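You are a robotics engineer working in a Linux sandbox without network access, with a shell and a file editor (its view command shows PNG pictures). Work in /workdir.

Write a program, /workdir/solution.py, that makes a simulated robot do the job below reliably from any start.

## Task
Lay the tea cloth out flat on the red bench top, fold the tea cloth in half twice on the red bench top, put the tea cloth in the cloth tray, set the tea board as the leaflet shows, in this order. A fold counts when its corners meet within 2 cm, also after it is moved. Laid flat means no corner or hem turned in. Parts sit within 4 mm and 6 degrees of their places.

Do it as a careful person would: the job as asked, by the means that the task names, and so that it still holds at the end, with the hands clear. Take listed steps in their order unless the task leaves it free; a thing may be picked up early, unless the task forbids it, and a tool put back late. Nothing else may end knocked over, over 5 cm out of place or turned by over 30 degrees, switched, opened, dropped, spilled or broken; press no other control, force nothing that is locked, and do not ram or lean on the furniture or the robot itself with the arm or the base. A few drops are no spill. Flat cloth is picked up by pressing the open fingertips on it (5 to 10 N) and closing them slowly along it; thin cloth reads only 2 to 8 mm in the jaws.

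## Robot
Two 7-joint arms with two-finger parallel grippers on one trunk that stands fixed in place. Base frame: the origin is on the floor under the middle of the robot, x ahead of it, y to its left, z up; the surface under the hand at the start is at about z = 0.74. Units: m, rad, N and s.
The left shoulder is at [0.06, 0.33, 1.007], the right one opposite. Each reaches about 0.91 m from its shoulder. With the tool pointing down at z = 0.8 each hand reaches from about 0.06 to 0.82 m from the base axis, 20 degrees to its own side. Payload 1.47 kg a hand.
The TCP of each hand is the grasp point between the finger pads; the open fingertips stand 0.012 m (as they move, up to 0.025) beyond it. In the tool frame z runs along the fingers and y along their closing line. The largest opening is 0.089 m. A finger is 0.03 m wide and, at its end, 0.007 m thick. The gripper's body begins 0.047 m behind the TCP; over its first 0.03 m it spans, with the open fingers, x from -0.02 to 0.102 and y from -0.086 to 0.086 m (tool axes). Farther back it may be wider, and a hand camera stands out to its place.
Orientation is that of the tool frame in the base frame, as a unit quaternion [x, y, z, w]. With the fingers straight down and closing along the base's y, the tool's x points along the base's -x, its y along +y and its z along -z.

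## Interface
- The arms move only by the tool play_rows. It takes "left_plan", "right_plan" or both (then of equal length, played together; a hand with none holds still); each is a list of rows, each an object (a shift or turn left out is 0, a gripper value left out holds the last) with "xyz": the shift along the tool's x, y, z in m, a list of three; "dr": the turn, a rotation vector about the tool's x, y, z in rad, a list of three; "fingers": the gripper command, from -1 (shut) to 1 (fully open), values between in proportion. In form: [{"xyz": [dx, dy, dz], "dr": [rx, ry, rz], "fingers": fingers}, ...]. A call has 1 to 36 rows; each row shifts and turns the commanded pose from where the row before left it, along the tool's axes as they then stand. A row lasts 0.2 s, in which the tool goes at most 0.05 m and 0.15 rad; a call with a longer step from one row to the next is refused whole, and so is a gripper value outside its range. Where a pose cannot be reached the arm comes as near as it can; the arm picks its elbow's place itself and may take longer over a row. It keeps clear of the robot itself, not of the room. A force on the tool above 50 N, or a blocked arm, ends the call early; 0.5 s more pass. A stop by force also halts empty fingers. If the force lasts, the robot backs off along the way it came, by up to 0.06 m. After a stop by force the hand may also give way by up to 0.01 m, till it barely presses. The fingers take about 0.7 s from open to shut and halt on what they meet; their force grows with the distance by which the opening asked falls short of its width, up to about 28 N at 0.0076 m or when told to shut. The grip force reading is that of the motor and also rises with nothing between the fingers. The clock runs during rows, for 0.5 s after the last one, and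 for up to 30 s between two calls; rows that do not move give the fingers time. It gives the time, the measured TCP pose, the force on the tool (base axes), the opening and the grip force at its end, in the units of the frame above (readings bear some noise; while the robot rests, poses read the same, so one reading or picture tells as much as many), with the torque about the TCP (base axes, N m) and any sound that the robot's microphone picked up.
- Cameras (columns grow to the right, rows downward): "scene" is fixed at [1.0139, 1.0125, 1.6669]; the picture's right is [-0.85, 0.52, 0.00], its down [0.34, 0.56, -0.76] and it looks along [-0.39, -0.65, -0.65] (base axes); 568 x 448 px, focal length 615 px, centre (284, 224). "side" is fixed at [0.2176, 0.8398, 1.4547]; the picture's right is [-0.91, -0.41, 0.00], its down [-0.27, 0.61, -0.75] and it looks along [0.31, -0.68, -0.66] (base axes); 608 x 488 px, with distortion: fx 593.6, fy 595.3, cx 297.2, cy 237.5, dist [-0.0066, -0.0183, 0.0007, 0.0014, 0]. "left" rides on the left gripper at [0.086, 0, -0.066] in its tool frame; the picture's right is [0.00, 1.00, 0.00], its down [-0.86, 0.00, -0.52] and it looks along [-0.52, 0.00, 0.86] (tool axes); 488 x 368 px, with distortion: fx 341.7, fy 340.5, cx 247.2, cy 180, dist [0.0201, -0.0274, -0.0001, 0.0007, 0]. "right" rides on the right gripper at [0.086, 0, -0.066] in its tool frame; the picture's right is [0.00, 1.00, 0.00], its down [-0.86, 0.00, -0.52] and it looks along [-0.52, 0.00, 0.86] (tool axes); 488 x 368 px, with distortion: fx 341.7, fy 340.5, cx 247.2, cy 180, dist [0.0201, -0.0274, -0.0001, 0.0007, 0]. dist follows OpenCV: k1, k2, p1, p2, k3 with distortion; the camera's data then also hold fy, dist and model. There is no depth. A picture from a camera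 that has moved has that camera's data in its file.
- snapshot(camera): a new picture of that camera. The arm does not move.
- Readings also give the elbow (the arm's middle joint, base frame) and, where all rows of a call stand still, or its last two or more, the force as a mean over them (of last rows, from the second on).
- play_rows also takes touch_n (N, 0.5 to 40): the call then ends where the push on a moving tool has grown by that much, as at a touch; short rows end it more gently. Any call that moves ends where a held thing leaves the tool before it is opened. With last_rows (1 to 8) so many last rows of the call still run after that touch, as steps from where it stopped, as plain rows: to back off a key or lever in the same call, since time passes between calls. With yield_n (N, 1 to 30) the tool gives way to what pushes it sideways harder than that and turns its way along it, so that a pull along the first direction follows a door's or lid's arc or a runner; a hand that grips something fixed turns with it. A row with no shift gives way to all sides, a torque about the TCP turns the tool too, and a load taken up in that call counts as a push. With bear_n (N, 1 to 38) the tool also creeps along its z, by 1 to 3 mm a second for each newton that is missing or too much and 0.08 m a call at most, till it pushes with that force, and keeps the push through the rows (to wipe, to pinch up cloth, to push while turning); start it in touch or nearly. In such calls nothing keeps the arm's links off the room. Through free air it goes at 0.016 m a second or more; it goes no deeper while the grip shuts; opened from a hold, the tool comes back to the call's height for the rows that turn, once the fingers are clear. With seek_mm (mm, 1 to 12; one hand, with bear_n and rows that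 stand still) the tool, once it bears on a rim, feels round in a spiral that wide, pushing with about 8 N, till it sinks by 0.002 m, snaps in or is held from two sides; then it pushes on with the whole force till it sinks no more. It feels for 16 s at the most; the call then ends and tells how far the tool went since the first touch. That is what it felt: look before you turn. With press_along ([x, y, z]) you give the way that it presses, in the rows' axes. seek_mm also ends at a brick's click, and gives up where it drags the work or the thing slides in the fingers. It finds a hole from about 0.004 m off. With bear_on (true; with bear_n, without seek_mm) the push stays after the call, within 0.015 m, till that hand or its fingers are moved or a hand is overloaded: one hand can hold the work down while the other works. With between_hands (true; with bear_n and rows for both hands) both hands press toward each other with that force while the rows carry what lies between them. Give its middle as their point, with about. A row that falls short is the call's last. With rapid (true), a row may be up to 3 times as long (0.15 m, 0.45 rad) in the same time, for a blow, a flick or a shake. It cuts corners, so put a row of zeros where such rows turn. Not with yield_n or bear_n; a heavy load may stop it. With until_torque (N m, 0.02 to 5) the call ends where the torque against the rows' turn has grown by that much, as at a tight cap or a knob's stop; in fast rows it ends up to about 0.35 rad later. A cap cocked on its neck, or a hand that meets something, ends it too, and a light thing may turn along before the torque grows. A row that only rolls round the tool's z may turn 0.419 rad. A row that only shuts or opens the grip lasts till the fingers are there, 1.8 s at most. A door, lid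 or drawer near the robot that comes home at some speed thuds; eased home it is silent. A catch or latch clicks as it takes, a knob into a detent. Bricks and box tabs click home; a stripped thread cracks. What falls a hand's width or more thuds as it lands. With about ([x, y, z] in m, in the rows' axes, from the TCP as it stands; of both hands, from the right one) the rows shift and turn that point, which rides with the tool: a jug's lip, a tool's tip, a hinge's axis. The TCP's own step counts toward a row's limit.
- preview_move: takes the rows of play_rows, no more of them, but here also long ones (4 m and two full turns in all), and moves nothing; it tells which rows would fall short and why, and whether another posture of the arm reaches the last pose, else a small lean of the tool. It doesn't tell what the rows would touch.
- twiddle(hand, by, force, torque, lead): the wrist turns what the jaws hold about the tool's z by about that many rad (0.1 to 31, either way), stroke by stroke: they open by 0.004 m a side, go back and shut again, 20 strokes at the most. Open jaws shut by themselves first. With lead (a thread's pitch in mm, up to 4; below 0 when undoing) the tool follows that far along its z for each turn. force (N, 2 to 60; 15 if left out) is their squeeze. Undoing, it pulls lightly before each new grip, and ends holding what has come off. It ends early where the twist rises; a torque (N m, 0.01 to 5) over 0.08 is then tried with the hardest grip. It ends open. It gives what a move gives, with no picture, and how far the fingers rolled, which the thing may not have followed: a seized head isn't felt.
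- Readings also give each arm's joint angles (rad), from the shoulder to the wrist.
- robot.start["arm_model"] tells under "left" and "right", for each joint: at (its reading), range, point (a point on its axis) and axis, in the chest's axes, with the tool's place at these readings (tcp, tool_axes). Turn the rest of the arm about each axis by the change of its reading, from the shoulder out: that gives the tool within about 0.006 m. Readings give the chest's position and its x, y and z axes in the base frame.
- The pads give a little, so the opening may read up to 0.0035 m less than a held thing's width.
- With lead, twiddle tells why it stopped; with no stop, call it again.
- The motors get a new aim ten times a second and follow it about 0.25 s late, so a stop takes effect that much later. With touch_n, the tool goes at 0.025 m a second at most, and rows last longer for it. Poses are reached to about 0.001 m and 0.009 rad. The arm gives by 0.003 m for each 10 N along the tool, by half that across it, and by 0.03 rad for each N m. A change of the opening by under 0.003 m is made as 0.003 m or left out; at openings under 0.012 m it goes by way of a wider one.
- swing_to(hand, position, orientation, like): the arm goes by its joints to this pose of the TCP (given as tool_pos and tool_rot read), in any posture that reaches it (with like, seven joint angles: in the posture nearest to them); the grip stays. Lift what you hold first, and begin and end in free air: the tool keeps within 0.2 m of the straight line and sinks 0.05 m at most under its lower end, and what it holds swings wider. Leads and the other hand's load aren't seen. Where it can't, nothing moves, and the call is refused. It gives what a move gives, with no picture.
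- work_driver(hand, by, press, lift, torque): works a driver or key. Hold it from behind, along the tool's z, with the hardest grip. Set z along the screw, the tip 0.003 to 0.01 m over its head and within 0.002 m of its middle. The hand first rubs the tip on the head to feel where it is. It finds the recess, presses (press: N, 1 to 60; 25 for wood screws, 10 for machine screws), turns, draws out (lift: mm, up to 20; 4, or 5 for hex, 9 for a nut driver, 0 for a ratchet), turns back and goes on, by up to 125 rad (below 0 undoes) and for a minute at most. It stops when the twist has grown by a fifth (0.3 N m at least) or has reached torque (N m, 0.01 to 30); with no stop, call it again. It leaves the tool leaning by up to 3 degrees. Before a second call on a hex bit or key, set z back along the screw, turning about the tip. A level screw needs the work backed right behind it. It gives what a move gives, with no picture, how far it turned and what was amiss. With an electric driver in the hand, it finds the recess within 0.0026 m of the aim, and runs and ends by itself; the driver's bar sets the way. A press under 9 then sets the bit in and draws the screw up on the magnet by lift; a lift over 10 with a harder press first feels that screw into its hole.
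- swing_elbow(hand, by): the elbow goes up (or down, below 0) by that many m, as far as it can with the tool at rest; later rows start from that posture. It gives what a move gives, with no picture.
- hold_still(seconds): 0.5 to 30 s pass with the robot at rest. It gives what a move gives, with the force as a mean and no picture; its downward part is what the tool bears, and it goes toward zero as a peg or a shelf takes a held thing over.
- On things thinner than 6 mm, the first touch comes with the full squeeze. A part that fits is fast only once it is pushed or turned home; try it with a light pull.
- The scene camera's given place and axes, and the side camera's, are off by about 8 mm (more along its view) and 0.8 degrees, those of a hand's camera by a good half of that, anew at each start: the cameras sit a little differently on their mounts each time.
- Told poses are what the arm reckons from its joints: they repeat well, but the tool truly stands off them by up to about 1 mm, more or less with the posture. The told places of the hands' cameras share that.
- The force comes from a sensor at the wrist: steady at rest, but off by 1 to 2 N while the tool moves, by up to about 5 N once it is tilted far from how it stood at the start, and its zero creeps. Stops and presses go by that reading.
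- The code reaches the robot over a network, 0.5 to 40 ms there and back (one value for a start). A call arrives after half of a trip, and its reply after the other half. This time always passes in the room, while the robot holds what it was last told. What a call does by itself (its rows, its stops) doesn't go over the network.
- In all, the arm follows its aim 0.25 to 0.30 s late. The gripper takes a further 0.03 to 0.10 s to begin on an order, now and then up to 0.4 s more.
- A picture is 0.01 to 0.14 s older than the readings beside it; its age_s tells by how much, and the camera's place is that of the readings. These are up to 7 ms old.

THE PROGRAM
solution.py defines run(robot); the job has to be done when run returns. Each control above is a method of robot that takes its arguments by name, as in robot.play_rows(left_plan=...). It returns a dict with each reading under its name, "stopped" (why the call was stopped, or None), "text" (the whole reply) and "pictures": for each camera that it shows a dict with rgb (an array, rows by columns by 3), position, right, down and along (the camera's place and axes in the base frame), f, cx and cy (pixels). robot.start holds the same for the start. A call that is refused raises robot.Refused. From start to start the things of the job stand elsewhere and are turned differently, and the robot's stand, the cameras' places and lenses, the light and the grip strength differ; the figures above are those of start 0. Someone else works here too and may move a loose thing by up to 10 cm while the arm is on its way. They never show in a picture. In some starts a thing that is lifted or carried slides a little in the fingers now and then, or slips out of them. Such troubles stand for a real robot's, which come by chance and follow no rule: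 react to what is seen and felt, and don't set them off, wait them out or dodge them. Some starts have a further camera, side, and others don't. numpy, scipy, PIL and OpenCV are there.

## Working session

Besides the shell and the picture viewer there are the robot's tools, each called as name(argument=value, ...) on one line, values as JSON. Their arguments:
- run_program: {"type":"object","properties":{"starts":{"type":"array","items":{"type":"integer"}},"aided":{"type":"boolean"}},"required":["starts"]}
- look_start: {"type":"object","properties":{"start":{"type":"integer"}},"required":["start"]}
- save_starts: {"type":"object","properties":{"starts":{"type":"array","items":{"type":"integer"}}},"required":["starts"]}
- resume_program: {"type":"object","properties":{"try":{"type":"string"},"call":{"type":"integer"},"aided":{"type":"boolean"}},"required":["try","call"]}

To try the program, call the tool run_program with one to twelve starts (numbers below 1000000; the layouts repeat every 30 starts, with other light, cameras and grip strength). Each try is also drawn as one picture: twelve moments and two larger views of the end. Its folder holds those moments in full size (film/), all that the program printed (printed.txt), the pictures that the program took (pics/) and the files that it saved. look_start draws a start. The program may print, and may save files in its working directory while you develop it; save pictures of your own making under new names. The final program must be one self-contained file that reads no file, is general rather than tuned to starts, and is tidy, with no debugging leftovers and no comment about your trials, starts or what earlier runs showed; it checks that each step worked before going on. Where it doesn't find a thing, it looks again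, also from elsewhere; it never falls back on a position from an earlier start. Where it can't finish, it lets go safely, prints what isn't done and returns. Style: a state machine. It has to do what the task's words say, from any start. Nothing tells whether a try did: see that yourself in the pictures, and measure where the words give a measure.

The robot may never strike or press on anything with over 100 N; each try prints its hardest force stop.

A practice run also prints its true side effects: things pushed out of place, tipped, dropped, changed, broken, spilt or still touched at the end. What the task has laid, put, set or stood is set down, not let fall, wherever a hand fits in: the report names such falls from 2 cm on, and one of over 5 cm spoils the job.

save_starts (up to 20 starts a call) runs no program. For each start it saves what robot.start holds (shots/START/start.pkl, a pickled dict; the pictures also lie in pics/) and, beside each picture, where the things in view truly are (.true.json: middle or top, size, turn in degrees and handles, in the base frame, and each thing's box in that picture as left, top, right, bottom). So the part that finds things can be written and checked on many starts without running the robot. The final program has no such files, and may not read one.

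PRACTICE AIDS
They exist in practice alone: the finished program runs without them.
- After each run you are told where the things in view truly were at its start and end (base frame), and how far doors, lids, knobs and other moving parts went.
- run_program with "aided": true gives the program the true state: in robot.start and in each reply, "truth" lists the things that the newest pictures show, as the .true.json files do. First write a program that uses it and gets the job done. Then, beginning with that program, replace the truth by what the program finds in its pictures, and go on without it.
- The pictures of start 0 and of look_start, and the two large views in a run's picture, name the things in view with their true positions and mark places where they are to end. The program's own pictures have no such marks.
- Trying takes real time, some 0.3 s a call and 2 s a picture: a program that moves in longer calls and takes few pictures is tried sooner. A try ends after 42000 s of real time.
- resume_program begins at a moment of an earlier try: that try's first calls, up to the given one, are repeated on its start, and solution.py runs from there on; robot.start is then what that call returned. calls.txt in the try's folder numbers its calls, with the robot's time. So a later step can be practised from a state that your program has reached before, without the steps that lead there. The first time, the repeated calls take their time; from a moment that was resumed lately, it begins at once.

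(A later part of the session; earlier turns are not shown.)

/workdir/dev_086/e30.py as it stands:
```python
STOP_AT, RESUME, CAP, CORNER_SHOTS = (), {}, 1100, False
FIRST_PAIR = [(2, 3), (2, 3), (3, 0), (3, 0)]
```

```bash
cd /workdir; cat dev/m_job.py dev/m_view.py; cat dev/e30.py
```

```text
class Job:
    """The state machine. Each state is a method that returns the name of the next one."""

    STEPS = ("lay the cloth flat", "fold the cloth twice", "put the cloth in the tray", "set the tea board")
    STATES = {  # how often a state may be entered, and the state that follows if it goes wrong
        "wake": (3, "wake"), "clear": (30, "survey"), "survey": (20, "survey"), "shift_heap": (4, "survey"),
        "judge": (150, "survey"), "slide_heap": (20, "judge"), "draw_hem": (30, "judge"), "lay_anew": (30, "judge"),
        "tow": (70, "judge"), "smooth": (50, "judge"), "take_up": (9, "judge"), "hang": (36, "judge"), "open_kite": (30, "judge"),
        "fold": (7, "judge"), "stow": (7, "survey"), "judge_tray": (10, "survey"), "set_board": (40, "survey")}
    MEANS = {  # from how large a share of the cloth on which means are tried in turn, while none gets it further
        0.8: "smooth tow smooth tow tow smooth tow tow smooth lay_anew smooth tow tow smooth",
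        0.6: "lay_anew tow tow tow tow lay_anew draw_hem lay_anew",
        0.0: "lay_anew draw_hem lay_anew draw_hem"}

    def __init__(self, robot):
        self.arms = Arms(robot)
        self.bench = Bench(self.arms)
        self.parts = Parts(self.arms, self.bench)
        self.spreader = Spreader(self.arms, self.bench)
        self.folder = Folder(self.arms, self.bench)
        self.done, self.tries = 0, Counter()
        self.cloth_at = self.sight = self.holder = self.length = None
        self.start_afresh(0.0)

    def start_afresh(self, share):
        """Forgets which means were tried, as the cloth lies in a new way."""
        self.best_share, self.lately, self.towed = share, Counter(), []

    def work(self):
        state = "wake"
        state = dbg(restore, self, state)
        while state:
            dbg(enter, self, state)
            most, fallback = self.STATES[state]
            self.tries[state] += 1
            self.lately[state] += 1
            if self.tries[state] > most:
                break
            try:
                state = getattr(self, state)()
            except (Trouble, ValueError) as trouble:
                print("%s: %s" % (state, trouble))
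                dbg(trouble_log, self, trouble)
                self.let_go()
                state = fallback
        self.let_go()
        if self.done < len(self.STEPS):
            print("Not done: " + ", ".join(self.STEPS[self.done:]))

    def let_go(self):
        """Frees both hands and takes them to their places of rest."""
        for _ in range(3):
            try:
                if self.bench.zone is not None:
                    self.spreader.let_go()
                self.arms.park(HANDS)
                return
            except Trouble as trouble:
                dbg(log, "TROUBLE in let_go", trouble)
                print("letting go: %s" % trouble)
                self.arms.untangle()

    def wake(self):
        for hand in HANDS:
            self.arms.swing(hand, HOME[hand])
        self.bench.survey()
        self.bench.calibrate()
        self.bench.choose_zone()
        dbg(log, "zone", self.bench.zone, "near", self.bench.near, "far", self.bench.far, "parts", len(self.bench.loose))
        return "clear"

    def survey(self):
        self.bench.survey()
        return "set_board" if self.done >= 3 else "clear"

    def clear(self):
        """Moves one part out of the way of the cloth."""
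        bench = self.bench

        def cost(places):
            return (norm(places - part.at) + 0.4 * (reach("left", places) > 0.68) + 9 * (bench.tray.distance(places) < 0.1)
                    + np.where(bench.out_of_way(places) > 0.012, 0, np.inf))

        blocking = sorted((part for part in bench.loose if bench.out_of_way(part.at) < 0), key=lambda part: -bench.out_of_way(part.at))
        for part in blocking:
            if self.parts.move_aside(part, cost):
                return "clear"
        for hand in HANDS:
            self.parts.retire(hand)
        self.cloth_at = bench.heap_middle()
        if self.cloth_at is None:
            return "judge_tray"
        bench.clutter &= ~bench.heap
        hidden = len(bench.loose) < len(SEATS) and not self.tries["judge"] and not self.tries["shift_heap"]
        return "shift_heap" if hidden or blocking and self.tries["shift_heap"] < 3 else "judge"

    def shift_heap(self):
        """Takes the cloth off parts that it hides or hems in."""
        sight = self.spreader.look("left", self.cloth_at, 0.45)
        self.arms.park(["left"])
        self.spreader.shift_heap(sight)
        return "survey"

    def judge(self):
        """Looks how the cloth lies, and picks the means to get it flat."""
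        sight = self.sight = self.spreader.look("left", self.cloth_at, 0.53)
        self.arms.park(["left"])
        self.cloth_at, share = sight.centre, sight.open_share()
        if self.done == 2 and sight.is_stack():
            return "stow"
        if share > self.best_share + 0.03:
            self.start_afresh(share)
        if norm(sight.centre - self.bench.zone) > TOW_RANGE + 0.02 and self.lately["slide_heap"] < 2:
            return "slide_heap"
        self.done = int(sight.is_flat())
        if self.done:
            return "fold"
        hem = sight.best_hem()
        barred = {"smooth": sight.cuts.max() > 0.07,
                  "lay_anew": not hem or self.spreader.hem_grips([corner.at for corner in hem], sight.centre, 0.008)[0] > 2.5}
        due = Counter()
        for state in next(means for least, means in self.MEANS.items() if share > least).split():
            due[state] += 1
            if self.lately[state] < due[state] and not barred.get(state):
                return state
        return "take_up"

    def slide_heap(self):
        if self.spreader.slide_heap(self.sight):
            self.cloth_at = self.bench.zone
        return "judge"

    def draw_hem(self):
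        if self.spreader.draw_hem(self.sight):
            self.cloth_at = self.bench.zone
        return "judge"

    def tow(self):
        way = self.spreader.tow(self.sight, self.towed)
        if way is not None:
            self.towed.append(way)
            self.cloth_at = self.bench.zone
        return "judge"

    def take_up(self):
        self.start_afresh(0.0)
        self.done, self.length, self.cloth_at = 0, 0.0, self.bench.zone
        self.holder = self.spreader.take_up(self.sight, 2.4 * self.tries["take_up"])
        return "hang"

    def hang(self):
        """Passes the cloth from hand to hand by its lowest tip, till it hangs from a corner."""
        tip = self.spreader.hanging_tip(self.holder, 0.43 if self.length else 0.35)
        self.length = -tip[2]
        if self.length > 0.315:
            return "open_kite"
        self.holder = self.spreader.take_tip(self.holder, tip)
        return "hang"

    def open_kite(self):
        before = self.lately["open_kite"] - 1
        if before == 3:
            raise Trouble("the cloth does not open from this corner")
        opened = self.spreader.open_kite(self.holder, self.length, PI * (before % 2), 0.1 if before < 2 else 0)
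        return "judge" if opened else "open_kite"

    def lay_anew(self):
        self.cloth_at = self.bench.zone
        self.spreader.lay_anew([corner.at for corner in self.sight.best_hem()], self.sight.centre)
        return "judge"

    def smooth(self):
        self.spreader.smooth(self.sight, self.lately["smooth"] > 1)
        return "judge"

    def fold(self):
        self.start_afresh(0.0)
        self.cloth_at = self.folder.fold_second(self.folder.fold_first(self.sight))
        sight = self.folder.look("left", self.cloth_at, 0.35, 0.008)
        dbg(corner_shots, self, sight, "bench")
        if not sight.is_stack():
            raise Trouble("the folds are not clean")
        self.done = 2
        return "stow"

    def stow(self):
        self.bench.find_tray()
        self.folder.stow(self.folder.look("left", self.cloth_at, 0.35, 0.008))
        return "judge_tray"

    def judge_tray(self):
        """Looks whether the cloth lies in the tray as it was folded; if not, it is taken out again."""
        tray = self.bench.tray
        self.sight = self.folder.look("left", tray.centre, 0.35, 0.013, tray)
        dbg(corner_shots, self, self.sight, "tray")
        self.arms.park(["left"])
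        if self.done < 2 or not self.sight.is_stack() or tray.distance(self.sight.edge).max() > 0:
            return "take_up"
        self.done = 3
        return "survey"

    def set_board(self):
        """Checks the board, and brings the next part of the leaflet nearer to it or sets it."""
        bench = self.bench
        view = self.parts.review_board()
        seat = next((seat for seat in SEATS if seat not in bench.seated), None)
        if seat is None:
            self.done = 4
            return None
        bench.loose = [part for part in bench.loose if not part.base]
        bench.loose += self.parts.strays(view, seat)
        parts = sorted((part for part in bench.loose if part.kind is seat.kind), key=lambda part: (-part.base, norm(part.at - bench.board.centre)))
        if not parts:
            raise Trouble("the %s is not in view" % seat.kind.name)
        if not self.parts.bring_near(parts[0], seat):
            self.parts.seat(parts[0], seat)
        return "set_board"
class View:
    """One picture of a hand's camera, with its geometry."""

    def __init__(self, picture, width, mount=np.zeros(6)):
        self.rgb = picture["rgb"]
        self.told = np.array(picture["position"], float), np.array([picture["right"], picture["down"], picture["along"]], float).T
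        self.seat(mount)
        self.K = np.array([[picture["f"], 0, picture["cx"]], [0, picture.get("fy", picture["f"]), picture["cy"]], [0, 0, 1.0]])
        self.dist = np.array(picture.get("dist", np.zeros(5)), float)
        self.clear = np.full(self.rgb.shape[:2], 255, np.uint8)
        end = tip_length(width) + 0.003
        for side in (-1, 1):
            box = [[x, side * (width / 2 + y), z] for x in (-0.018, 0.018)
                   for y, z in ((-0.003, end), (0.011, end), (-0.003, -0.05), (0.034, -0.05))]
            outline = self.pixels((np.array(box) - CAMERA_AT) @ CAMERA_AXES)
            cv2.fillConvexPoly(self.clear, cv2.convexHull(outline.astype(np.int32)), 0)

    def tints(self):
        """Green over red, blue over green, and brightness, as logarithms less those of the bench."""
        level = np.log(cv2.GaussianBlur(self.rgb.astype(np.float32), (0, 0), 0.8) + 6)
        layers = level[..., 1] - level[..., 0], level[..., 2] - level[..., 1], level.mean(-1)
        seen = self.clear > 0
        bench = seen & (layers[0] < np.percentile(layers[0][seen], 10) + 0.15)
        return np.dstack([layer - np.median(layer[bench]) for layer in layers])

    def seat(self, mount):
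        """Corrects the told place of the camera by a shift and a turn in its own axes."""
        eye, axes = self.told
        self.eye, self.axes = eye + axes @ mount[:3], axes @ Rot.from_rotvec(mount[3:]).as_matrix()
        return self

    def hide(self, centres, radii):
        """Marks what lies behind these balls as not shown."""
        seen = (centres - self.eye) @ self.axes
        for spot, pixel, radius in zip(seen, self.pixels(seen), radii):
            if spot[2] > 0.03 and norm(spot[:2]) < 1.1 * spot[2] + radius:
                size = self.K[0, 0] * radius * norm(spot) / spot[2] ** 2
                cv2.circle(self.clear, tuple(int(v) for v in pixel), int(size), 0, -1)

    def pixels(self, seen):
        depth = np.maximum(seen[..., 2], 1e-3)
        x, y = seen[..., 0] / depth, seen[..., 1] / depth
        r = np.minimum(x * x + y * y, 1.2)
        k1, k2, p1, p2, k3 = self.dist
        gain = 1 + r * (k1 + r * (k2 + r * k3))
        u = x * gain + 2 * p1 * x * y + p2 * (r + 2 * x * x)
        v = y * gain + p1 * (r + 2 * y * y) + 2 * p2 * x * y
        return np.stack([self.K[0, 0] * u + self.K[0, 2], self.K[1, 1] * v + self.K[1, 2]], -1)

    def project(self, points):
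        return self.pixels((np.asarray(points, float) - self.eye) @ self.axes)

    def ground(self, pixels, z):
        """Where the rays through the pixels meet the level z."""
        pixels = np.asarray(pixels, float)
        flat = cv2.undistortPoints(pixels.reshape(-1, 1, 2), self.K, self.dist).reshape(-1, 2)
        rays = np.c_[flat, np.ones(len(flat))] @ self.axes.T
        return (self.eye + rays * ((z - self.eye[2]) / rays[:, 2])[:, None]).reshape(pixels.shape[:-1] + (3,))

    def plan(self, grid, z, image=None):
        """The picture drawn onto a level grid, and which cells it shows."""
        pixels = self.project(np.dstack([grid.points(), np.full(grid.shape, z)])).astype(np.float32)
        return (cv2.remap(self.rgb if image is None else image, pixels, None, cv2.INTER_LINEAR),
                cv2.remap(self.clear, pixels, None, cv2.INTER_NEAREST) > 0)


class Grid:
    """Square cells over a part of the bench; rows run along x and columns along y."""

    def __init__(self, low, high, cell):
        self.low, self.cell = np.asarray(low, float), cell
        self.shape = tuple(np.ceil((np.asarray(high) - self.low) / cell).astype(int))

    def points(self):
        return self.low + self.cell * np.moveaxis(np.indices(self.shape), 0, -1)

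    def polygon(self, corners):
        index = np.rint(16 * (np.asarray(corners)[:, ::-1] - self.low[::-1]) / self.cell).astype(np.int32)
        return cv2.fillPoly(np.zeros(self.shape, np.uint8), [index], 1, shift=4) > 0

    def sample(self, image, points, outside=0.0):
        index = (np.asarray(points, float)[..., :2] - self.low) / self.cell
        values = ndimage.map_coordinates(image, index.reshape(-1, 2).T, output=np.float32, order=1, cval=outside)
        return values.reshape(index.shape[:-1])


def largest(mask):
    labels, count = ndimage.label(mask)
    return labels == 1 + np.argmax(np.bincount(labels.ravel())[1:]) if count else mask


def falls(profiles, offsets):
    """The offset at which each profile falls most steeply."""
    slope = -np.gradient(profiles, axis=1)
    weights = np.maximum(slope - 0.6 * slope.max(1, keepdims=True), 0) + 1e-9
    return (weights * offsets).sum(1) / weights.sum(1)


def lookup(image, pixels):
    index = np.moveaxis(np.rint(pixels).astype(int), -1, 0)
    return image[index[1].clip(0, image.shape[0] - 1), index[0].clip(0, image.shape[1] - 1)]
STOP_AT, RESUME, CAP, CORNER_SHOTS, RESUMED_STOP = (), {'fold': 'judge'}, 1150, False, ('survey', 'take_up')
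```

```bash
cd /workdir; cat dev/x_dbg.py; cat dev/seq.sh dev/pics.sh dev/lib.py dev/hems.py; ls runs | tail -20
```

```text
NAME = {'tasting cup': 'cup', 'brewing pot': 'pot', 'tea strainer': 'strainer', 'pot lid': 'lid', 'leaf caddy': 'caddy'}
def dbg(f, *args): return f(*args)
def save_o(im):
    save_o.n += 1; cv2.imwrite('o%02d.png' % save_o.n, im)
save_o.n = 0
def cl(a):
    t = truth(a.shot, 'tea cloth')
    if t: log('   cloth', np.array(t[0]['own_corners']).tolist(), 'open', t[0]['lies_open'], 'top', t[0]['top_z'])
    return np.array(t[0]['own_corners']) if t else None
def st(a, tag, hs=HANDS):
    l = a.last
    log('  ', tag, *[f"| {h[0]} {a.tip(h)} w{l[h+'_width']}" for h in hs], (l['stopped'] or '')[:20])
def scene(a):
    a.shot = a.robot.snapshot(camera='scene'); return cl(a)
def true_part(a, kind, at):
    T = [t for t in a.shot.get('truth', []) if NAME.get(t['name']) == kind.name]
    return min(T, key=lambda t: norm(np.array(t['centre'][:2]) - at)) if T else None
def part_error(a, part, tag, fresh=False):
    if fresh: save_o(a.view('left' if a.pose('left')[2] < 1 else 'right').rgb[..., ::-1])
    t = true_part(a, part.kind, part.at)
    if not fresh and (not t or norm(part.at - t['centre'][:2]) < 0.002): return
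    log(' ', part.kind.name, part.at, tag, t and (np.round(1000 * (part.at - t['centre'][:2]), 1), t['tilt'], t['foot_top_z']), 't', a.last['time'])
def held_error(a, part, at):
    v = a.view('left'); t = true_part(a, part.kind, at); save_o(v.rgb[..., ::-1])
    pickle.dump((v.__dict__, part.kind.name, at, a.pose('left'), a.shot.get('truth')), open('held%02d.pkl' % save_o.n, 'wb'))
    log('   held', t and (np.round(1000 * (t['centre'][:2] - at), 1), t['tilt'], t['foot_top_z']), 'q', np.round(a.last['left_joint angles'], 1))
def show_sight(self, v, s, G):
    a = self.arms; t = truth(a.shot, 'tea cloth'); C = np.array(t[0]['own_corners']) if t else None
    pickle.dump((v.__dict__, G.low, t), open('sight%02d.pkl' % (save_o.n + 1), 'wb'))
    im = v.plan(G, BENCH_Z + 0.002)[0][::-1, ::-1, ::-1].copy()
    def px(p): return tuple(np.round(np.array(G.shape) - 1 - (p[:2] - G.low) / G.cell).astype(int)[::-1].tolist())
    for k in s.corners:
        for e, l in k.hems: cv2.line(im, px(k.at), px(k.at + e * l), (0, 255, 0) if k.skew < 0.22 else (255, 128, 0), 1)
    if C is not None:
        for k, q in enumerate(C): cv2.circle(im, px(q), 4, (0, 255, 255), 1); cv2.putText(im, str(k), px(q + 0.005), 0, 0.5, (0, 255, 255), 1)
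        t = truth(a.shot, 'tea cloth')[0]
        cv2.putText(im, 'open %.2f top %.3f A %.2f' % (t['lies_open'], t['top_z'], s.area / .295 ** 2), (5, 390), 0, 0.6, (0, 255, 255), 1)
    mm = lambda x: np.round(1000 * np.asarray(x)).astype(int)
    save_o(im); log('  o%d' % save_o.n, 'sides', mm(s.sides), 'area %.3f' % (s.area / .295 ** 2), 'cuts', mm(s.cuts), 'dent', mm(s.dent()), 'true', C is not None and (t['lies_open'], mm(norm(C - np.roll(C, 1, 0))), mm(norm(C[:2] - C[2:]))))
    if C is not None and norm(C - C[0]).max() < 0.08: spread(a, '     ')
def check_tip(self, views, tip):
    a = self.arms; t = truth(a.shot, 'tea cloth'); C = np.array(t[0]['own_corners']) if t else None
    check_tip.n += 1
    pickle.dump(([(v.__dict__, p) for v, p in views], tip, C, self.bench.zone), open('tip%d.pkl' % check_tip.n, 'wb'))
    if C is None or tip is None: return tip
    p = views[-1][1]; C = (C - hung_at(p, np.zeros(3))) @ Rot.from_euler('z', p[3]).as_matrix(); c = C[np.argmin(norm(C - tip))]; log('tip', tip, 'err', tip - c, 'depths', np.sort(-C[:, 2]))
    return tip
check_tip.n = 0
def pick_pairs(self, sight, pairs):
    t = truth(self.arms.shot, 'tea cloth') if hasattr(self.arms, 'shot') else None
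    if not t: return pairs
    C = np.array(t[0]['own_corners'])[:, :2]
    if FIRST_PAIR and not pick_pairs.__dict__.get('n'):
        pick_pairs.n = 1; want = FIRST_PAIR[START % len(FIRST_PAIR)]
        pair = [min(sight.corners, key=lambda c: norm(c.at - C[k])) for k in want]
        if all(norm(c.at - C[k]) < 0.035 for c, k in zip(pair, want)): pairs = [tuple(pair)] + pairs
    log('pairs', [['%d/%d' % (np.argmin(norm(C - c.at)), 1000 * norm(C - c.at).min()) for c in p] for p in pairs])
    return pairs
FIRST_PAIR = None
def fold_path(path, length): return path
def variant():
    f = '/workdir/dev/variant.txt'; n = int(open(f).read())
    if 'runs' in os.getcwd(): open(f, 'w').write(str(n + 1))
    log('variant', n); return n
def spread(a, tag=''):
    t = truth(a.shot, 'tea cloth')
    if not t: return log(tag, 'not seen')
    C = np.array(t[0]['own_corners']); D = C[:, None] - C[None]
    log(tag, 'max2d %.0f max3d %.0f' % (1000 * norm(D[..., :2]).max(), 1000 * norm(D).max()), np.round(1000 * (C - [*C.mean(0)[:2], .74])).astype(int).tolist(), 'top', t[0]['top_z'])
def side_shot(a, h, tag=''):
    v = a.view(h); spread(a, tag); save_o(cv2.resize(v.rgb[:300, 60:428, ::-1], (400, 326)))
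def top_shot(a, h, p, tag='', d=0.3):
    a.move({h: view_pose(above(p, 0), d, PI, hand=h)}, width=OPEN); v = a.view(h); spread(a, tag)
    G = Grid(np.asarray(p) - 0.13, np.asarray(p) + 0.13, 0.0008); im = v.plan(G, BENCH_Z + 0.005)[0][::-1, ::-1, ::-1].copy()
    for t in truth(a.shot, 'tea cloth'):
        for k, q in enumerate(np.array(t['own_corners'])):
            q = v.ground(v.project(q), BENCH_Z + 0.005); px = tuple(np.round(np.array(G.shape) - 1 - (q[:2] - G.low) / G.cell).astype(int)[::-1].tolist())
            cv2.circle(im, px, 2, (0, 255, 255), -1); cv2.putText(im, str(k), (px[0] + 3, px[1] - 3), 0, 0.4, (0, 255, 255), 1)
    save_o(im); return v
def scene_spread(a, tag):
    a.shot = a.robot.snapshot(camera='scene'); spread(a, tag)
def trouble_log(job, e):
    a = job.arms; log('TROUBLE', e, a.pose('left')[:3], a.pose('right')[:3], 'call', a.robot.n)
    if not isinstance(e, Trouble):
        import traceback; log(traceback.format_exc()[-700:])
def save_board(P, v):
    pickle.dump((v.__dict__, tuple(P.bench.board), P.arms.shot.get('truth')), open('board%02d.pkl' % len(P.bench.seated), 'wb'))
def corner_shots(job, sight, tag):
    a = job.arms; t = truth(a.shot, 'tea cloth')
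    if not t or not CORNER_SHOTS: return
    C = np.array(t[0]['own_corners']); c = sight.quad[np.argmin(norm(sight.quad - C.mean(0)[:2]))]; out = []
    for turn in (0, 0.6, -0.6):
        yaw = angle_of(sight.centre - c) + turn; p = view_pose(above(c, 0.008), 0.17, yaw, -0.2 if turn else 0.3)
        if in_reach('left', p) and job.bench.gaps([p], OPEN)[0] > 0.02:
            a.move({'left': [a.pose('left') * [1, 1, 0, 1, 1, 1] + [0, 0, 1, 0, 0, 0], p * [1, 1, 0, 1, 1, 1] + [0, 0, 1, 0, 0, 0], p]}); v = a.view('left'); out.append((v.__dict__, truth(a.shot, 'tea cloth')))
    a.move({'left': a.pose('left') * [1, 1, 0, 1, 1, 1] + [0, 0, 1.03, 0, 0, 0]})
    pickle.dump((out, sight.quad, C), open('corner_%s%02d.pkl' % (tag, save_o.n), 'wb'))
class Counted:
    """Counts the calls, so that the log names resume points."""
    def __init__(self, robot): self.robot, self.start, self.Refused, self.n = robot, robot.start, robot.Refused, 0
    def __getattr__(self, name):
        def call(**k):
            self.n += 1
            r = getattr(self.robot, name)(**k)
            if 'right_elbow' in r and r['right_elbow'][1] < -0.47: log('ELBOW', self.n, np.array(r['right_elbow']), np.array(r['right_joint angles'][:3]), np.array(r['right_tool_pos']))
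            return r
        return call
def flat_state(x):
    if isinstance(x, Part): return ('Part', x.kind.name, x.at, x.base)
    if isinstance(x, Box): return ('Box',) + tuple(x)
    if isinstance(x, list): return [flat_state(y) for y in x]
    if isinstance(x, dict): return {SEATS.index(k): flat_state(y) for k, y in x.items()}
    return x
def full_state(x):
    if isinstance(x, list): return [full_state(y) for y in x]
    if isinstance(x, dict): return {SEATS[k]: full_state(y) for k, y in x.items()}
    if isinstance(x, tuple) and x[0] == 'Part': return Part([k for k in KINDS if k.name == x[1]][0], *x[2:])
    if isinstance(x, tuple) and x[0] == 'Box': return Box(*x[1:])
    return x
def enter(job, state):
    import time
    a = job.arms; log('>', state, 'call', a.robot.n, 't', a.last['time'], 'wall', int(time.time() - enter.t0))
    keep = {k: v for k, v in job.__dict__.items() if isinstance(v, (str, int, float, np.ndarray, dict))}
    pickle.dump((state, a.robot.n, a.mounts, a.rest, {k: flat_state(v) for k, v in job.bench.__dict__.items() if k != 'arms'}, keep), open('state%.1f.pkl' % a.last['time'], 'wb'))
    if state in STOP_AT or a.last['time'] - enter.__dict__.setdefault('s0', a.last['time']) > CAP: raise SystemExit
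import time, glob
enter.t0 = time.time(); log('clock', time.strftime('%H:%M:%S'))
def restore(job, state):
    t = job.arms.last['time']
    if t < 1: return state
    F = sorted(glob.glob('/workdir/runs/*_start%d/state*.pkl' % START), key=lambda f: (round(abs(float(f.split('state')[-1][:-4]) - t), 1), f))
    state, job.arms.robot.n, job.arms.mounts, job.arms.rest, B, keep = pickle.load(open(F[0], 'rb')); log('restored', F[0], t)
    job.bench.__dict__.update({k: full_state(v) for k, v in B.items()}); job.__dict__.update(keep); job.tries = Counter(take_up=1); job.lately = Counter(); job.bench.seated = job.bench.seated or {}
    global STOP_AT; STOP_AT = RESUMED_STOP
    return RESUME.get(state, state)
def run(robot):
    try: Job(Counted(robot)).work()
    except SystemExit: pass
    except Exception:
        import traceback; log(traceback.format_exc()[-900:])
#!/bin/bash
# seq.sh PREFIX : compact state sequence of each run
cd /workdir; python3 - $1 <<'Q'
import sys,glob,re
for d in sorted(glob.glob('runs/%s_*'%sys.argv[1])):
    out=[];wall=0;last=None
    for l in open(d+'/log.txt'):
        if l.startswith('>'):
            w=l.split(); wall=w[-1]; s=w[1]
            k={'judge':'','clear':'c','hang':'h','take_up':'UP','open_kite':'K','lay_anew':'A','smooth':'S','draw_hem':'D','slide_heap':'sl','tow':'t','set_board':'b','wake':''}.get(s,s)
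            if k: out.append(k+('@'+w[3] if s in('fold','stow','turn_over') else ''))
            last=s
        elif l.startswith('TROUBLE'): out.append('!'+('' if 'let_go' in l else '('+' '.join(l.split()[2:5])+')'))
        elif last=='judge' and ' sides ' in l:
            m=re.search(r'(o\d+) .*area +([\d.]+).*true \(?([\w.]+)',l); out.append('[%s %s]'%(m[1],m[3]))
        elif 'max2d' in l and l.startswith('   '): out.append('<'+l.split()[1]+'>')
        elif l.startswith('zone'): out.append(l.strip()[4:].split('parts')[0])
    print(d[-3:],'wall',wall,' '.join(out).replace('c c','cc').replace('c c','cc').replace('h h','hh').replace('h h','hh'))
Q
#!/bin/bash
# pics.sh cols scale RUN:first-last ... : montage of o*.png
cd /workdir; python3 - "$@" <<'Q'
import sys,glob,os,numpy as np; sys.path.insert(0,'/workdir/dev'); from mont import mont
cols=int(sys.argv[1]); F=[];L=[]
for a in sys.argv[3:]:
    r,n=a.split(':'); p,s=r.split('.'); d=glob.glob('runs/%s_start%s*'%(p,s))[0]; N=[]
    for x in n.split(','):
        x=[int(y) for y in x.split('-')]; N+=range(x[0],x[-1]+1)
    for k in N:
        f=d+'/o%02d.png'%k
        if os.path.exists(f): F.append(f); L.append('%s o%d'%(s,k))
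mont(F,'view/a.png',cols,float(sys.argv[2]),L)
Q
import sys,json,glob,pickle,cv2,numpy as np
sys.path.insert(0,'/workdir/dev'); from mont import mont
def src(*edits):
    s=''.join(open('/workdir/dev/'+f).read() for f in 'head.py m_geo.py m_arm.py m_view.py m_bench.py m_parts.py m_cloth.py m_job.py'.split())
    for a,b in edits:
        assert a in s,a; s=s.replace(a,b)
    return s+'\ndef dbg(*a): pass\n'
def pic(f):
    d=json.load(open(f[:-4]+'.json')); d['rgb']=cv2.imread(f)[...,::-1].copy(); return d
import sys,re; sys.path.insert(0,'/workdir/dev'); from lib import *
exec(src())
def judge_sights(pat='runs/07[4-6]_*'):
    for d in sorted(glob.glob(pat)):
        last=None; st=sorted(glob.glob(d+'/state*.pkl'),key=lambda f:float(f.split('state')[-1][:-4]))
        if not os.path.exists(d+'/log.txt') or len(st)<2: continue
        B=pickle.load(open(st[-1],'rb'))[4]
        for l in open(d+'/log.txt'):
            if l.startswith('>'): last=l.split()[1]
            m=re.match(r'\s+o(\d+) sides',l)
            if m and last=='judge' and os.path.exists(d+'/sight%02d.pkl'%int(m[1])): yield d,int(m[1]),B
def load(d,k,B):
    D,low,t=pickle.load(open(d+'/sight%02d.pkl'%k,'rb'))
    v=View.__new__(View); v.__dict__.update(D); G=Grid(low,low+.6,.0015)
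    b=Bench(None); b.__dict__.update({k:(Box(*x[1:]) if isinstance(x,tuple) and x[0]=='Box' else x) for k,x in B.items()})
    b.loose=[Part([k for k in KINDS if k.name==x[1]][0],*x[2:]) for x in B['loose']]
    return v,G,Sight(v,G,b.open_cells(G),.002),(t[0] if t else None)
083_start259
083_start261
083_start263
083_start269
084_start245
085_start245
086_start245
087_start270
087_start273
087_start274
087_start276
087_start278
087_start279
087_start283
087_start284
087_start286
087_start287
087_start288
087_start290
088_start255
```

```bash
cd /workdir; dev/seq.sh 087; for s in 276 278 283 284 287 288 290 273 270; do echo == $s; grep -A14 -E "^> (fold|stow|judge_tray)" runs/087_start$s/log.txt | grep -E "max2d|^> |TROUB|chord|edge|stow yaw| sides " | cut -c1-190; done
```

```text
270 wall 2740  [.52 .  ] near .32 far .8  cc !(grip on the) survey ccccc [o1 0.29] sl [o2 0.32] D [o3 0.48] A [o4 0.78] t [o5 0.88] S [o6 0.34] sl [o7 0.37] D [o8 0.43] A [o9 0.64] t [o10 0.69] t [o11 0.71] t [o12 0.71] t [o13 0.71] A [o14 0.93] S [o15 0.92] t [o16 0.95] S [o17 0.98] fold@451 !(short side was) [o22 0.31] sl [o23 0.32] D [o24 0.35] sl [o25 0.34] D [o26 0.35] A
273 wall 3430  [ .465 -.14 ] near .28 far .655  cccccccc [o1 0.21] sl [o2 0.25] D [o3 0.44] A [o4 0.41] D [o5 0.49] D [o6 0.54] A [o7 0.93] S [o8 0.97] fold@299 <12> stow@342 <12> !(left hand fell) survey c [o14 0.19] sl [o15 0.19] D [o16 0.22] D [o17 0.31] D [o18 0.31] D [o19 0.31] UP hhhhhh
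274 wall 2397  [ .48  -.135] near .225 far .745  cc !(grip on the) survey cccccc [o1 0.27] D [o2 0.39] A [o3 0.73] t [o4 0.88] S [o5 0.9] S [o6 0.95] S [o7 0.92] t [o8 0.94] S [o9 0.86] t [o10 0.91] t [o11 0.94] S [o12 0.97] t [o13 0.97] t [o14 0.97] S [o15 0.94] A [o16 0.93] S [o17 0.96] t [o18 0.97] t [o19 0.97] S [o20 0.93] UP hh
276 wall 2405  [ .575 -.03 ] near .375 far .82  cccccc !(grip on the) survey ccc [o1 0.26] sl [o2 0.3] D [o3 0.47] A [o4 0.74] A [o5 0.86] S [o6 0.95] S [o7 0.99] fold@342 <9> stow@387 <9> judge_tray <12> survey b b !(move was stopped:) survey b b b b b !(caddy does not) survey b
278 wall 3348  [ .46 -.02] near .225 far .72  cc !(move was stopped:) survey ccc [o1 0.21] D [o2 0.41] D [o3 0.55] A [o4 0.92] S [o5 0.96] S [o6 1.0] fold@262 <10> stow@305 <10> judge_tray UP hhh K K [o17 0.72] t [o18 0.76] t [o19 0.79] t [o20 0.78] t [o21 0.77] t [o22 0.79] S [o23 0.8] S [o24 0.79] A
279 wall 4332  [ .52  -.055] near .32 far .76  ccccccc [o1 0.2] D [o2 0.33] A [o3 0.41] A [o4 0.44] A [o5 0.37] D [o6 0.42] A [o7 0.41] sl [o8 0.45] D [o9 0.46] UP hh K K K K !(cloth does not) [o14 0.42] sl [o15 0.44] D [o16 0.44] D [o17 0.42] UP hh K K K [o24 0.4] D
283 wall 2212  [.48  .025] near .28 far .7  ccccccccc [o1 0.24] sl [o2 0.29] D [o3 0.49] A [o4 0.89] S [o5 0.95] S [o6 1.0] fold@286 <19> stow@331 <19> judge_tray <22> survey b b b b b b b b b b b b b
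284 wall 3449  [.48 .  ] near .275 far .755  ccccccc [o1 0.22] sl [o2 0.24] D [o3 0.43] A [o4 0.34] D [o5 0.35] D [o6 0.35] UP hh K K [o10 0.48] A [o11 0.55] A [o12 0.9] S [o13 0.97] fold@415 <15> stow@460 <15> judge_tray <32> survey b b b b b b b
286 wall 2831  [ .525 -.045] near .325 far .785  cccccccc [o1 0.26] sl [o2 0.31] D [o3 0.43] A [o4 0.42] D [o5 0.42] D [o6 0.42] UP hh K [o9 0.4] sl [o10 0.58] D [o11 0.59] A [o12 0.51] D [o13 0.7] t [o14 0.83] S [o15 0.87] S [o16 0.9] sl [o17 0.83] t [o18 0.87] S [o19 0.54] sl [o20 0.75] A [o21 0.78] t [o22 0.89] t [o23 0.93] S
287 wall 2173  [.52 .  ] near .32 far .76  ccccc [o1 0.25] sl [o2 0.28] D [o3 0.46] A [o4 0.78] t [o5 0.89] S [o6 0.98] S [o7 0.98] fold@234 <11> stow@280 <11> judge_tray <38> survey b b b b b b b b b b b b b b b
288 wall 2604  [ .545 -.055] near .375 far .84  ccccccc [o1 0.24] sl [o2 0.26] D [o3 0.41] A [o4 0.71] t [o5 0.9] S [o6 0.35] sl [o7 0.64] A [o8 0.72] t [o9 0.71] t [o10 0.78] t [o11 0.78] t [o12 0.78] A [o13 0.9] S [o14 0.85] S [o15 0.75] sl [o16 0.94] S [o17 0.97] fold@429 <31> stow@474 <31> judge_tray <22> survey b b b b
290 wall 2179  [.52 .01] near .32 far .725  cccccccc [o1 0.24] sl [o2 0.31] D [o3 0.48] A [o4 0.83] S [o5 0.92] S [o6 0.9] t [o7 0.96] S [o8 0.99] fold@300 <8> stow@344 <8> judge_tray <11> survey b b b b b b b b b b b b b
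== 276
> fold call 342 t 631.1 wall 1162
  o8 sides [295 150 294 148] area .507 cuts [4 3 1 1] dent 14 true (0.51 array([  8 293   2 293]) array([292 294]))
raised max2d 295 max3d 295 [[-8 146 8] [6 -148 3] [7 -146 1] [-6 148 1]] top .828
  o10 sides [275 147 290 147] area .477 cuts [12  7  3  3] dent 20 true (0.47 array([  6 278   2 281]) array([280 279]))
chord .075 depth .027 length .288
held max2d 10 max3d 14 [[-3 -1 8] [4 6 13] [1 -3 15] [-1 0 1]] top .78
> stow call 387 t 724.0 wall 1609
  o12 sides [145 150 147 146] area .253 cuts [6 1 3 1] dent 2 true (0.25 array([ 4  9 10  6]) array([4 8]))
      max2d 9 max3d 10 [[-2 -2 4] [1 6 4] [0 -3 7] [0 -1 1]] top .764
   edge | l [.512 .047 .763] w0.0081 
stow yaw 4.70 turn -1.64 lean [.076 .119] trail [.087 .996]
> judge_tray call 404 t 762.0 wall 1808
  o13 sides [147 150 141 148] area .252 cuts [4 3 3 1] dent 3 true (0.25 array([12  6  8 10]) array([10  6]))
      max2d 12 max3d 12 [[6 -2 8] [1 2 9] [-3 -5 11] [-4 4 6]] top .77
> survey call 409 t 769.3 wall 1814
> set_board call 442 t 807.5 wall 1857
> set_board call 462 t 841.8 wall 1897
== 278
> fold call 262 t 468.9 wall 855
  o7 sides [148 300 150 292] area .511 cuts [2 4 6 5] dent 11 true (0.5 array([297   3 296   3]) array([296 297]))
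raised max2d 298 max3d 298 [[-11 148 1] [-9 148 4] [8 -148 2] [12 -149 1]] top .829
  o9 sides [148 276 149 298] area .486 cuts [ 2 15  7  3] dent 23 true (0.48 array([281   4 278   9]) array([278 281]))
chord .070 depth .024 length .286
held max2d 11 max3d 15 [[-2 0 1] [0 0 3] [1 6 11] [0 -5 15]] top .786
> stow call 305 t 557.3 wall 1306
  o11 sides [148 152 149 150] area .261 cuts [3 4 3 1] dent 1 true (0.26 array([10  2  9 10]) array([10  7]))
      max2d 10 max3d 10 [[-2 -1 1] [-1 -2 3] [1 6 7] [0 -4 10]] top .76
   edge | l [.449 .055 .764] w0.0092 
stow yaw -1.50 turn -.37 lean [-.096  .029] trail [-.956  .292]
> judge_tray call 321 t 590.4 wall 1402
  o12 sides [204 216 142 151] area .310 cuts [21 14  0  0] dent 14 true (0.32 array([196  21 174  18]) array([195 176]))
> take_up call 326 t 600.2 wall 1411
> hang call 332 t 615.6 wall 1459
> hang call 363 t 653.1 wall 1625
> hang call 391 t 687.1 wall 1808
== 283
> fold call 286 t 521.8 wall 914
  o7 sides [301 151 289 149] area .512 cuts [4 0 1 2] dent 14 true (0.51 array([  5 295   5 298]) array([298 295]))
raised max2d 298 max3d 298 [[-9 147 6] [7 -146 4] [9 -150 1] [-7 148 1]] top .83
  o9 sides [148 274 149 298] area .484 cuts [ 1 18  5  2] dent 22 true (0.48 array([  6 274   8 281]) array([280 276]))
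chord .068 depth .020 length .282
held max2d 21 max3d 22 [[-5 -7 3] [7 11 8] [1 3 11] [-3 -6 1]] top .788
> stow call 331 t 611.4 wall 1355
  o11 sides [144 156 148 152] area .263 cuts [8 4 3 3] dent 2 true (0.27 array([ 3 19 12 13]) array([13 17]))
      max2d 19 max3d 19 [[-3 -8 3] [3 10 1] [0 4 10] [-1 -7 1]] top .759
   edge | l [.451 .104 .765] w0.0076 
stow yaw -1.55 turn -.35 lean [-.095  .033] trail [-.946  .326]
> judge_tray call 348 t 647.5 wall 1524
  o12 sides [155 149 153 145] area .265 cuts [3 2 2 6] dent 1 true (0.27 array([10 12  9 24]) array([15 21]))
      max2d 22 max3d 24 [[0 -4 6] [2 8 6] [5 8 14] [-7 -11 6]] top .766
> survey call 353 t 656.8 wall 1533
> set_board call 386 t 696.4 wall 1576
> set_board call 406 t 727.9 wall 1611
== 284
> fold call 415 t 757.9 wall 2540
  o14 sides [148 297 148 294] area .508 cuts [ 4  2 10  1] dent 15 true (0.51 array([  2 289  15 291]) array([291 289]))
raised max2d 293 max3d 293 [[8 -146 2] [-9 144 16] [-9 146 1] [11 -146 1]] top .829
  o16 sides [149 272 146 296] area .478 cuts [ 5 20  8  1] dent 23 true (0.47 array([  7 273  15 278]) array([275 276]))
chord .068 depth .025 length .283
held max2d 14 max3d 18 [[1 6 18] [-1 1 10] [1 1 1] [0 -8 15]] top .785
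> stow call 460 t 844.9 wall 2953
  o18 sides [145 153 148 148] area .258 cuts [6 3 1 4] dent 2 true (0.27 array([15  9  8 14]) array([13  9]))
      max2d 15 max3d 15 [[1 8 11] [-1 0 8] [2 0 1] [-1 -7 13]] top .762
   edge | l [.45  .077 .766] w0.0076 
stow yaw -1.50 turn .02 lean [-.1   -.009] trail [-.996 -.087]
> judge_tray call 476 t 878.0 wall 3104
  o19 sides [146 161 145 148] area .263 cuts [ 5  4 -3  3] dent 3 true (0.26 array([35  5  9 32]) array([14 32]))
      max2d 32 max3d 35 [[-1 11 16] [0 8 13] [-1 2 6] [4 -21 28]] top .772
> survey call 481 t 888.0 wall 3114
> set_board call 520 t 934.6 wall 3167
== 287
> fold call 234 t 451.9 wall 863
  o8 sides [148 300 150 286] area .505 cuts [3 6 6 3] dent 6 true (0.49 array([  5 294   3 294]) array([292 296]))
raised max2d 297 max3d 297 [[-13 146 7] [10 -148 3] [10 -148 1] [-9 148 6]] top .828
  o10 sides [148 270 148 294] area .477 cuts [ 3 16  7  2] dent 21 true (0.48 array([  5 271   2 275]) array([272 274]))
chord .072 depth .021 length .282
> stow call 280 t 541.3 wall 1322
  o12 sides [146 151 147 148] area .257 cuts [8 2 2 2] dent 2 true (0.27 array([ 4 11 10  7]) array([ 5 10]))
      max2d 11 max3d 11 [[-1 -4 3] [0 7 2] [-2 -2 7] [2 -3 1]] top .764
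   edge | l [.455 .083 .764] w0.0068 
stow yaw -1.51 turn -1.23 lean [-.029  .092] trail [-.391  .921]
> judge_tray call 297 t 579.9 wall 1489
  o13 sides [155 155 150 157] area .278 cuts [3 3 3 2] dent 12 true (0.28 array([37  4  4 37]) array([ 3 41]))
      max2d 38 max3d 41 [[7 -2 6] [11 -1 7] [8 -1 9] [-27 3 21]] top .765
> survey call 302 t 587.8 wall 1496
> set_board call 341 t 637.0 wall 1551
== 288
> fold call 429 t 888.8 wall 1793
  o18 sides [150 301 150 286] area .507 cuts [5 3 8 5] dent 5 true (0.5 array([  5 278  28 296]) array([300 275]))
raised max2d 301 max3d 301 [[7 -146 1] [3 135 1] [-15 154 1] [6 -142 3]] top .829
  o20 sides [149 281 145 292] area .482 cuts [ 4 13  9  3] dent 22 true (0.48 array([  9 273  23 282]) array([291 265]))
chord .060 depth .026 length .291
held max2d 28 max3d 32 [[-10 -3 18] [16 -9 1] [1 10 2] [-9 4 16]] top .786
> stow call 474 t 977.2 wall 2245
  o22 sides [156 152 147 151] area .266 cuts [ 2  4 -1 10] dent 1 true (0.27 array([ 9 31 25 12]) array([18 31]))
      max2d 31 max3d 31 [[-10 -2 10] [18 -11 1] [2 8 2] [-9 4 4]] top .76
   edge | l [.512 .025 .764] w0.0069 
stow yaw -1.45 turn -1.67 lean [-.002  .1  ] trail [-.017  1.   ]
> judge_tray call 491 t 1011.2 wall 2421
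  o23 sides [159 151 149 150] area .271 cuts [5 1 1 7] dent 2 true (0.27 array([ 9 12 22 11]) array([18 15]))
      max2d 22 max3d 22 [[-2 6 12] [-11 2 6] [9 -9 7] [4 2 7]] top .764
> survey call 496 t 1019.6 wall 2428
> set_board call 535 t 1067.8 wall 2482
== 290
> fold call 300 t 571.6 wall 981
  o9 sides [147 301 150 294] area .512 cuts [2 2 6 5] dent 14 true (0.52 array([  2 294   5 298]) array([298 294]))
raised max2d 298 max3d 298 [[-8 148 3] [8 -146 6] [8 -150 3] [-7 148 1]] top .829
  o11 sides [147 271 148 287] area .479 cuts [ 2 20 17  2] dent 14 true (0.48 array([  2 275   6 280]) array([280 275]))
chord .069 depth .024 length .288
> stow call 344 t 655.8 wall 1407
  o13 sides [146 147 148 149] area .255 cuts [6 5 3 5] dent 2 true (0.26 array([2 5 9 6]) array([5 7]))
      max2d 8 max3d 9 [[0 0 3] [1 5 4] [-1 -3 7] [0 -1 1]] top .766
   edge | l [.458 .084 .764] w0.0073 
stow yaw -1.53 turn -1.28 lean [-.033  .095] trail [-.326  .946]
> judge_tray call 361 t 695.7 wall 1609
  o14 sides [139 149 149 146] area .249 cuts [3 2 2 4] dent 3 true (0.25 array([ 8 11 12 12]) array([11  4]))
      max2d 11 max3d 12 [[5 3 6] [-5 0 9] [4 -7 11] [-3 2 6]] top .775
> survey call 366 t 704.2 wall 1616
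> set_board call 399 t 742.1 wall 1658
> set_board call 418 t 772.5 wall 1695
== 273
> fold call 299 t 610.1 wall 1181
  o9 sides [148 304 147 289] area .505 cuts [2 8 0 1] dent 13 true (0.51 array([297  17 291   4]) array([300 288]))
raised max2d 300 max3d 300 [[-13 151 1] [-10 142 15] [12 -148 3] [12 -145 1]] top .83
  o11 sides [146 277 148 292] area .478 cuts [ 2 20 10  2] dent 21 true (0.48 array([286  17 267  12]) array([276 276]))
chord .061 depth .019 length .283
held max2d 12 max3d 19 [[0 4 1] [2 1 6] [0 3 18] [-2 -8 15]] top .781
> stow call 342 t 696.9 wall 1585
  o13 sides [150 151 144 150] area .258 cuts [7 2 2 3] dent 2 true (0.26 array([13  4  6 13]) array([ 4 10]))
      max2d 12 max3d 13 [[1 3 1] [3 0 3] [-1 5 4] [-3 -7 8]] top .761
   edge | l [ .436 -.056  .765] w0.007 
stow yaw -1.50 turn -1.42 lean [-.013  .101] trail [-.225  .974]
TROUBLE the left hand fell short [.678 .706 .95 ] [ .489 -.461  1.081] call 356
> survey call 363 t 749.6 wall 1819
> clear call 396 t 786.7 wall 1861
> judge call 396 t 786.7 wall 1861
  o14 sides [120 178 109 112] area .180 cuts [ 8 -5 20 -2] dent 26 true (0.19 array([112   6  40  81]) array([ 37 112]))
== 270
> fold call 451 t 907.6 wall 1706
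  o18 sides [148 299 150 287] area .507 cuts [ 3  5 10  2] dent 5 true (0.5 array([298   7 296   2]) array([297 297]))
raised max2d 297 max3d 297 [[-9 148 1] [-1 148 1] [7 -149 1] [4 -148 5]] top .827
raised max2d 297 max3d 297 [[-14 147 1] [-6 147 1] [8 -149 1] [10 -145 3]] top .826
raised max2d 297 max3d 297 [[-14 147 1] [-6 147 1] [10 -149 1] [11 -144 4]] top .826
TROUBLE the short side was not taken whole [ .456 -.044  .813] [ .435 -.185  .784] call 494
```

```bash
cd /workdir; dev/pics.sh 4 0.9 087.276:12-13 087.278:11-12 087.283:11-12 087.284:18-19 087.287:12-13 087.288:22-23; diff <(sed -n '/def stow/,$p' dev_086/m_cloth.py) <(sed -n '/def stow/,$p' dev/m_cloth.py)
```

```text
12c12
<             poses = [tips_at("left", tray.centre + far * trail, high, yaw + turn, 0.1 * trail) for far, high in ((-0.04, 0.01), (0.13, 0.11))]
---
>             poses = [tips_at("left", tray.centre + far * trail, high, yaw + turn, 0.1 * trail) for far, high in ((-0.04, 0.01), (0.14, 0.12))]
24,25c24,25
<         track = ((length + 0.07, length + 0.08), (length + 0.06, length + 0.005), (length + 0.005, length),
<                  (0.66 * length + 0.01, 0.75 * length), (0.24 * length + 0.008, 0.4 * length), (0.06 * length, 0.025), (0, 0.014))
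---
>         rim = (tray.centre - goal) @ trail + TRAY_SIZE[0] / 2
>         track = ((rim + 0.04, length + 0.08), (rim + 0.035, length + 0.015), (rim - 0.02, 0.075), (rim - 0.07, 0.045), (0.025, 0.026), (0, 0.014))
```

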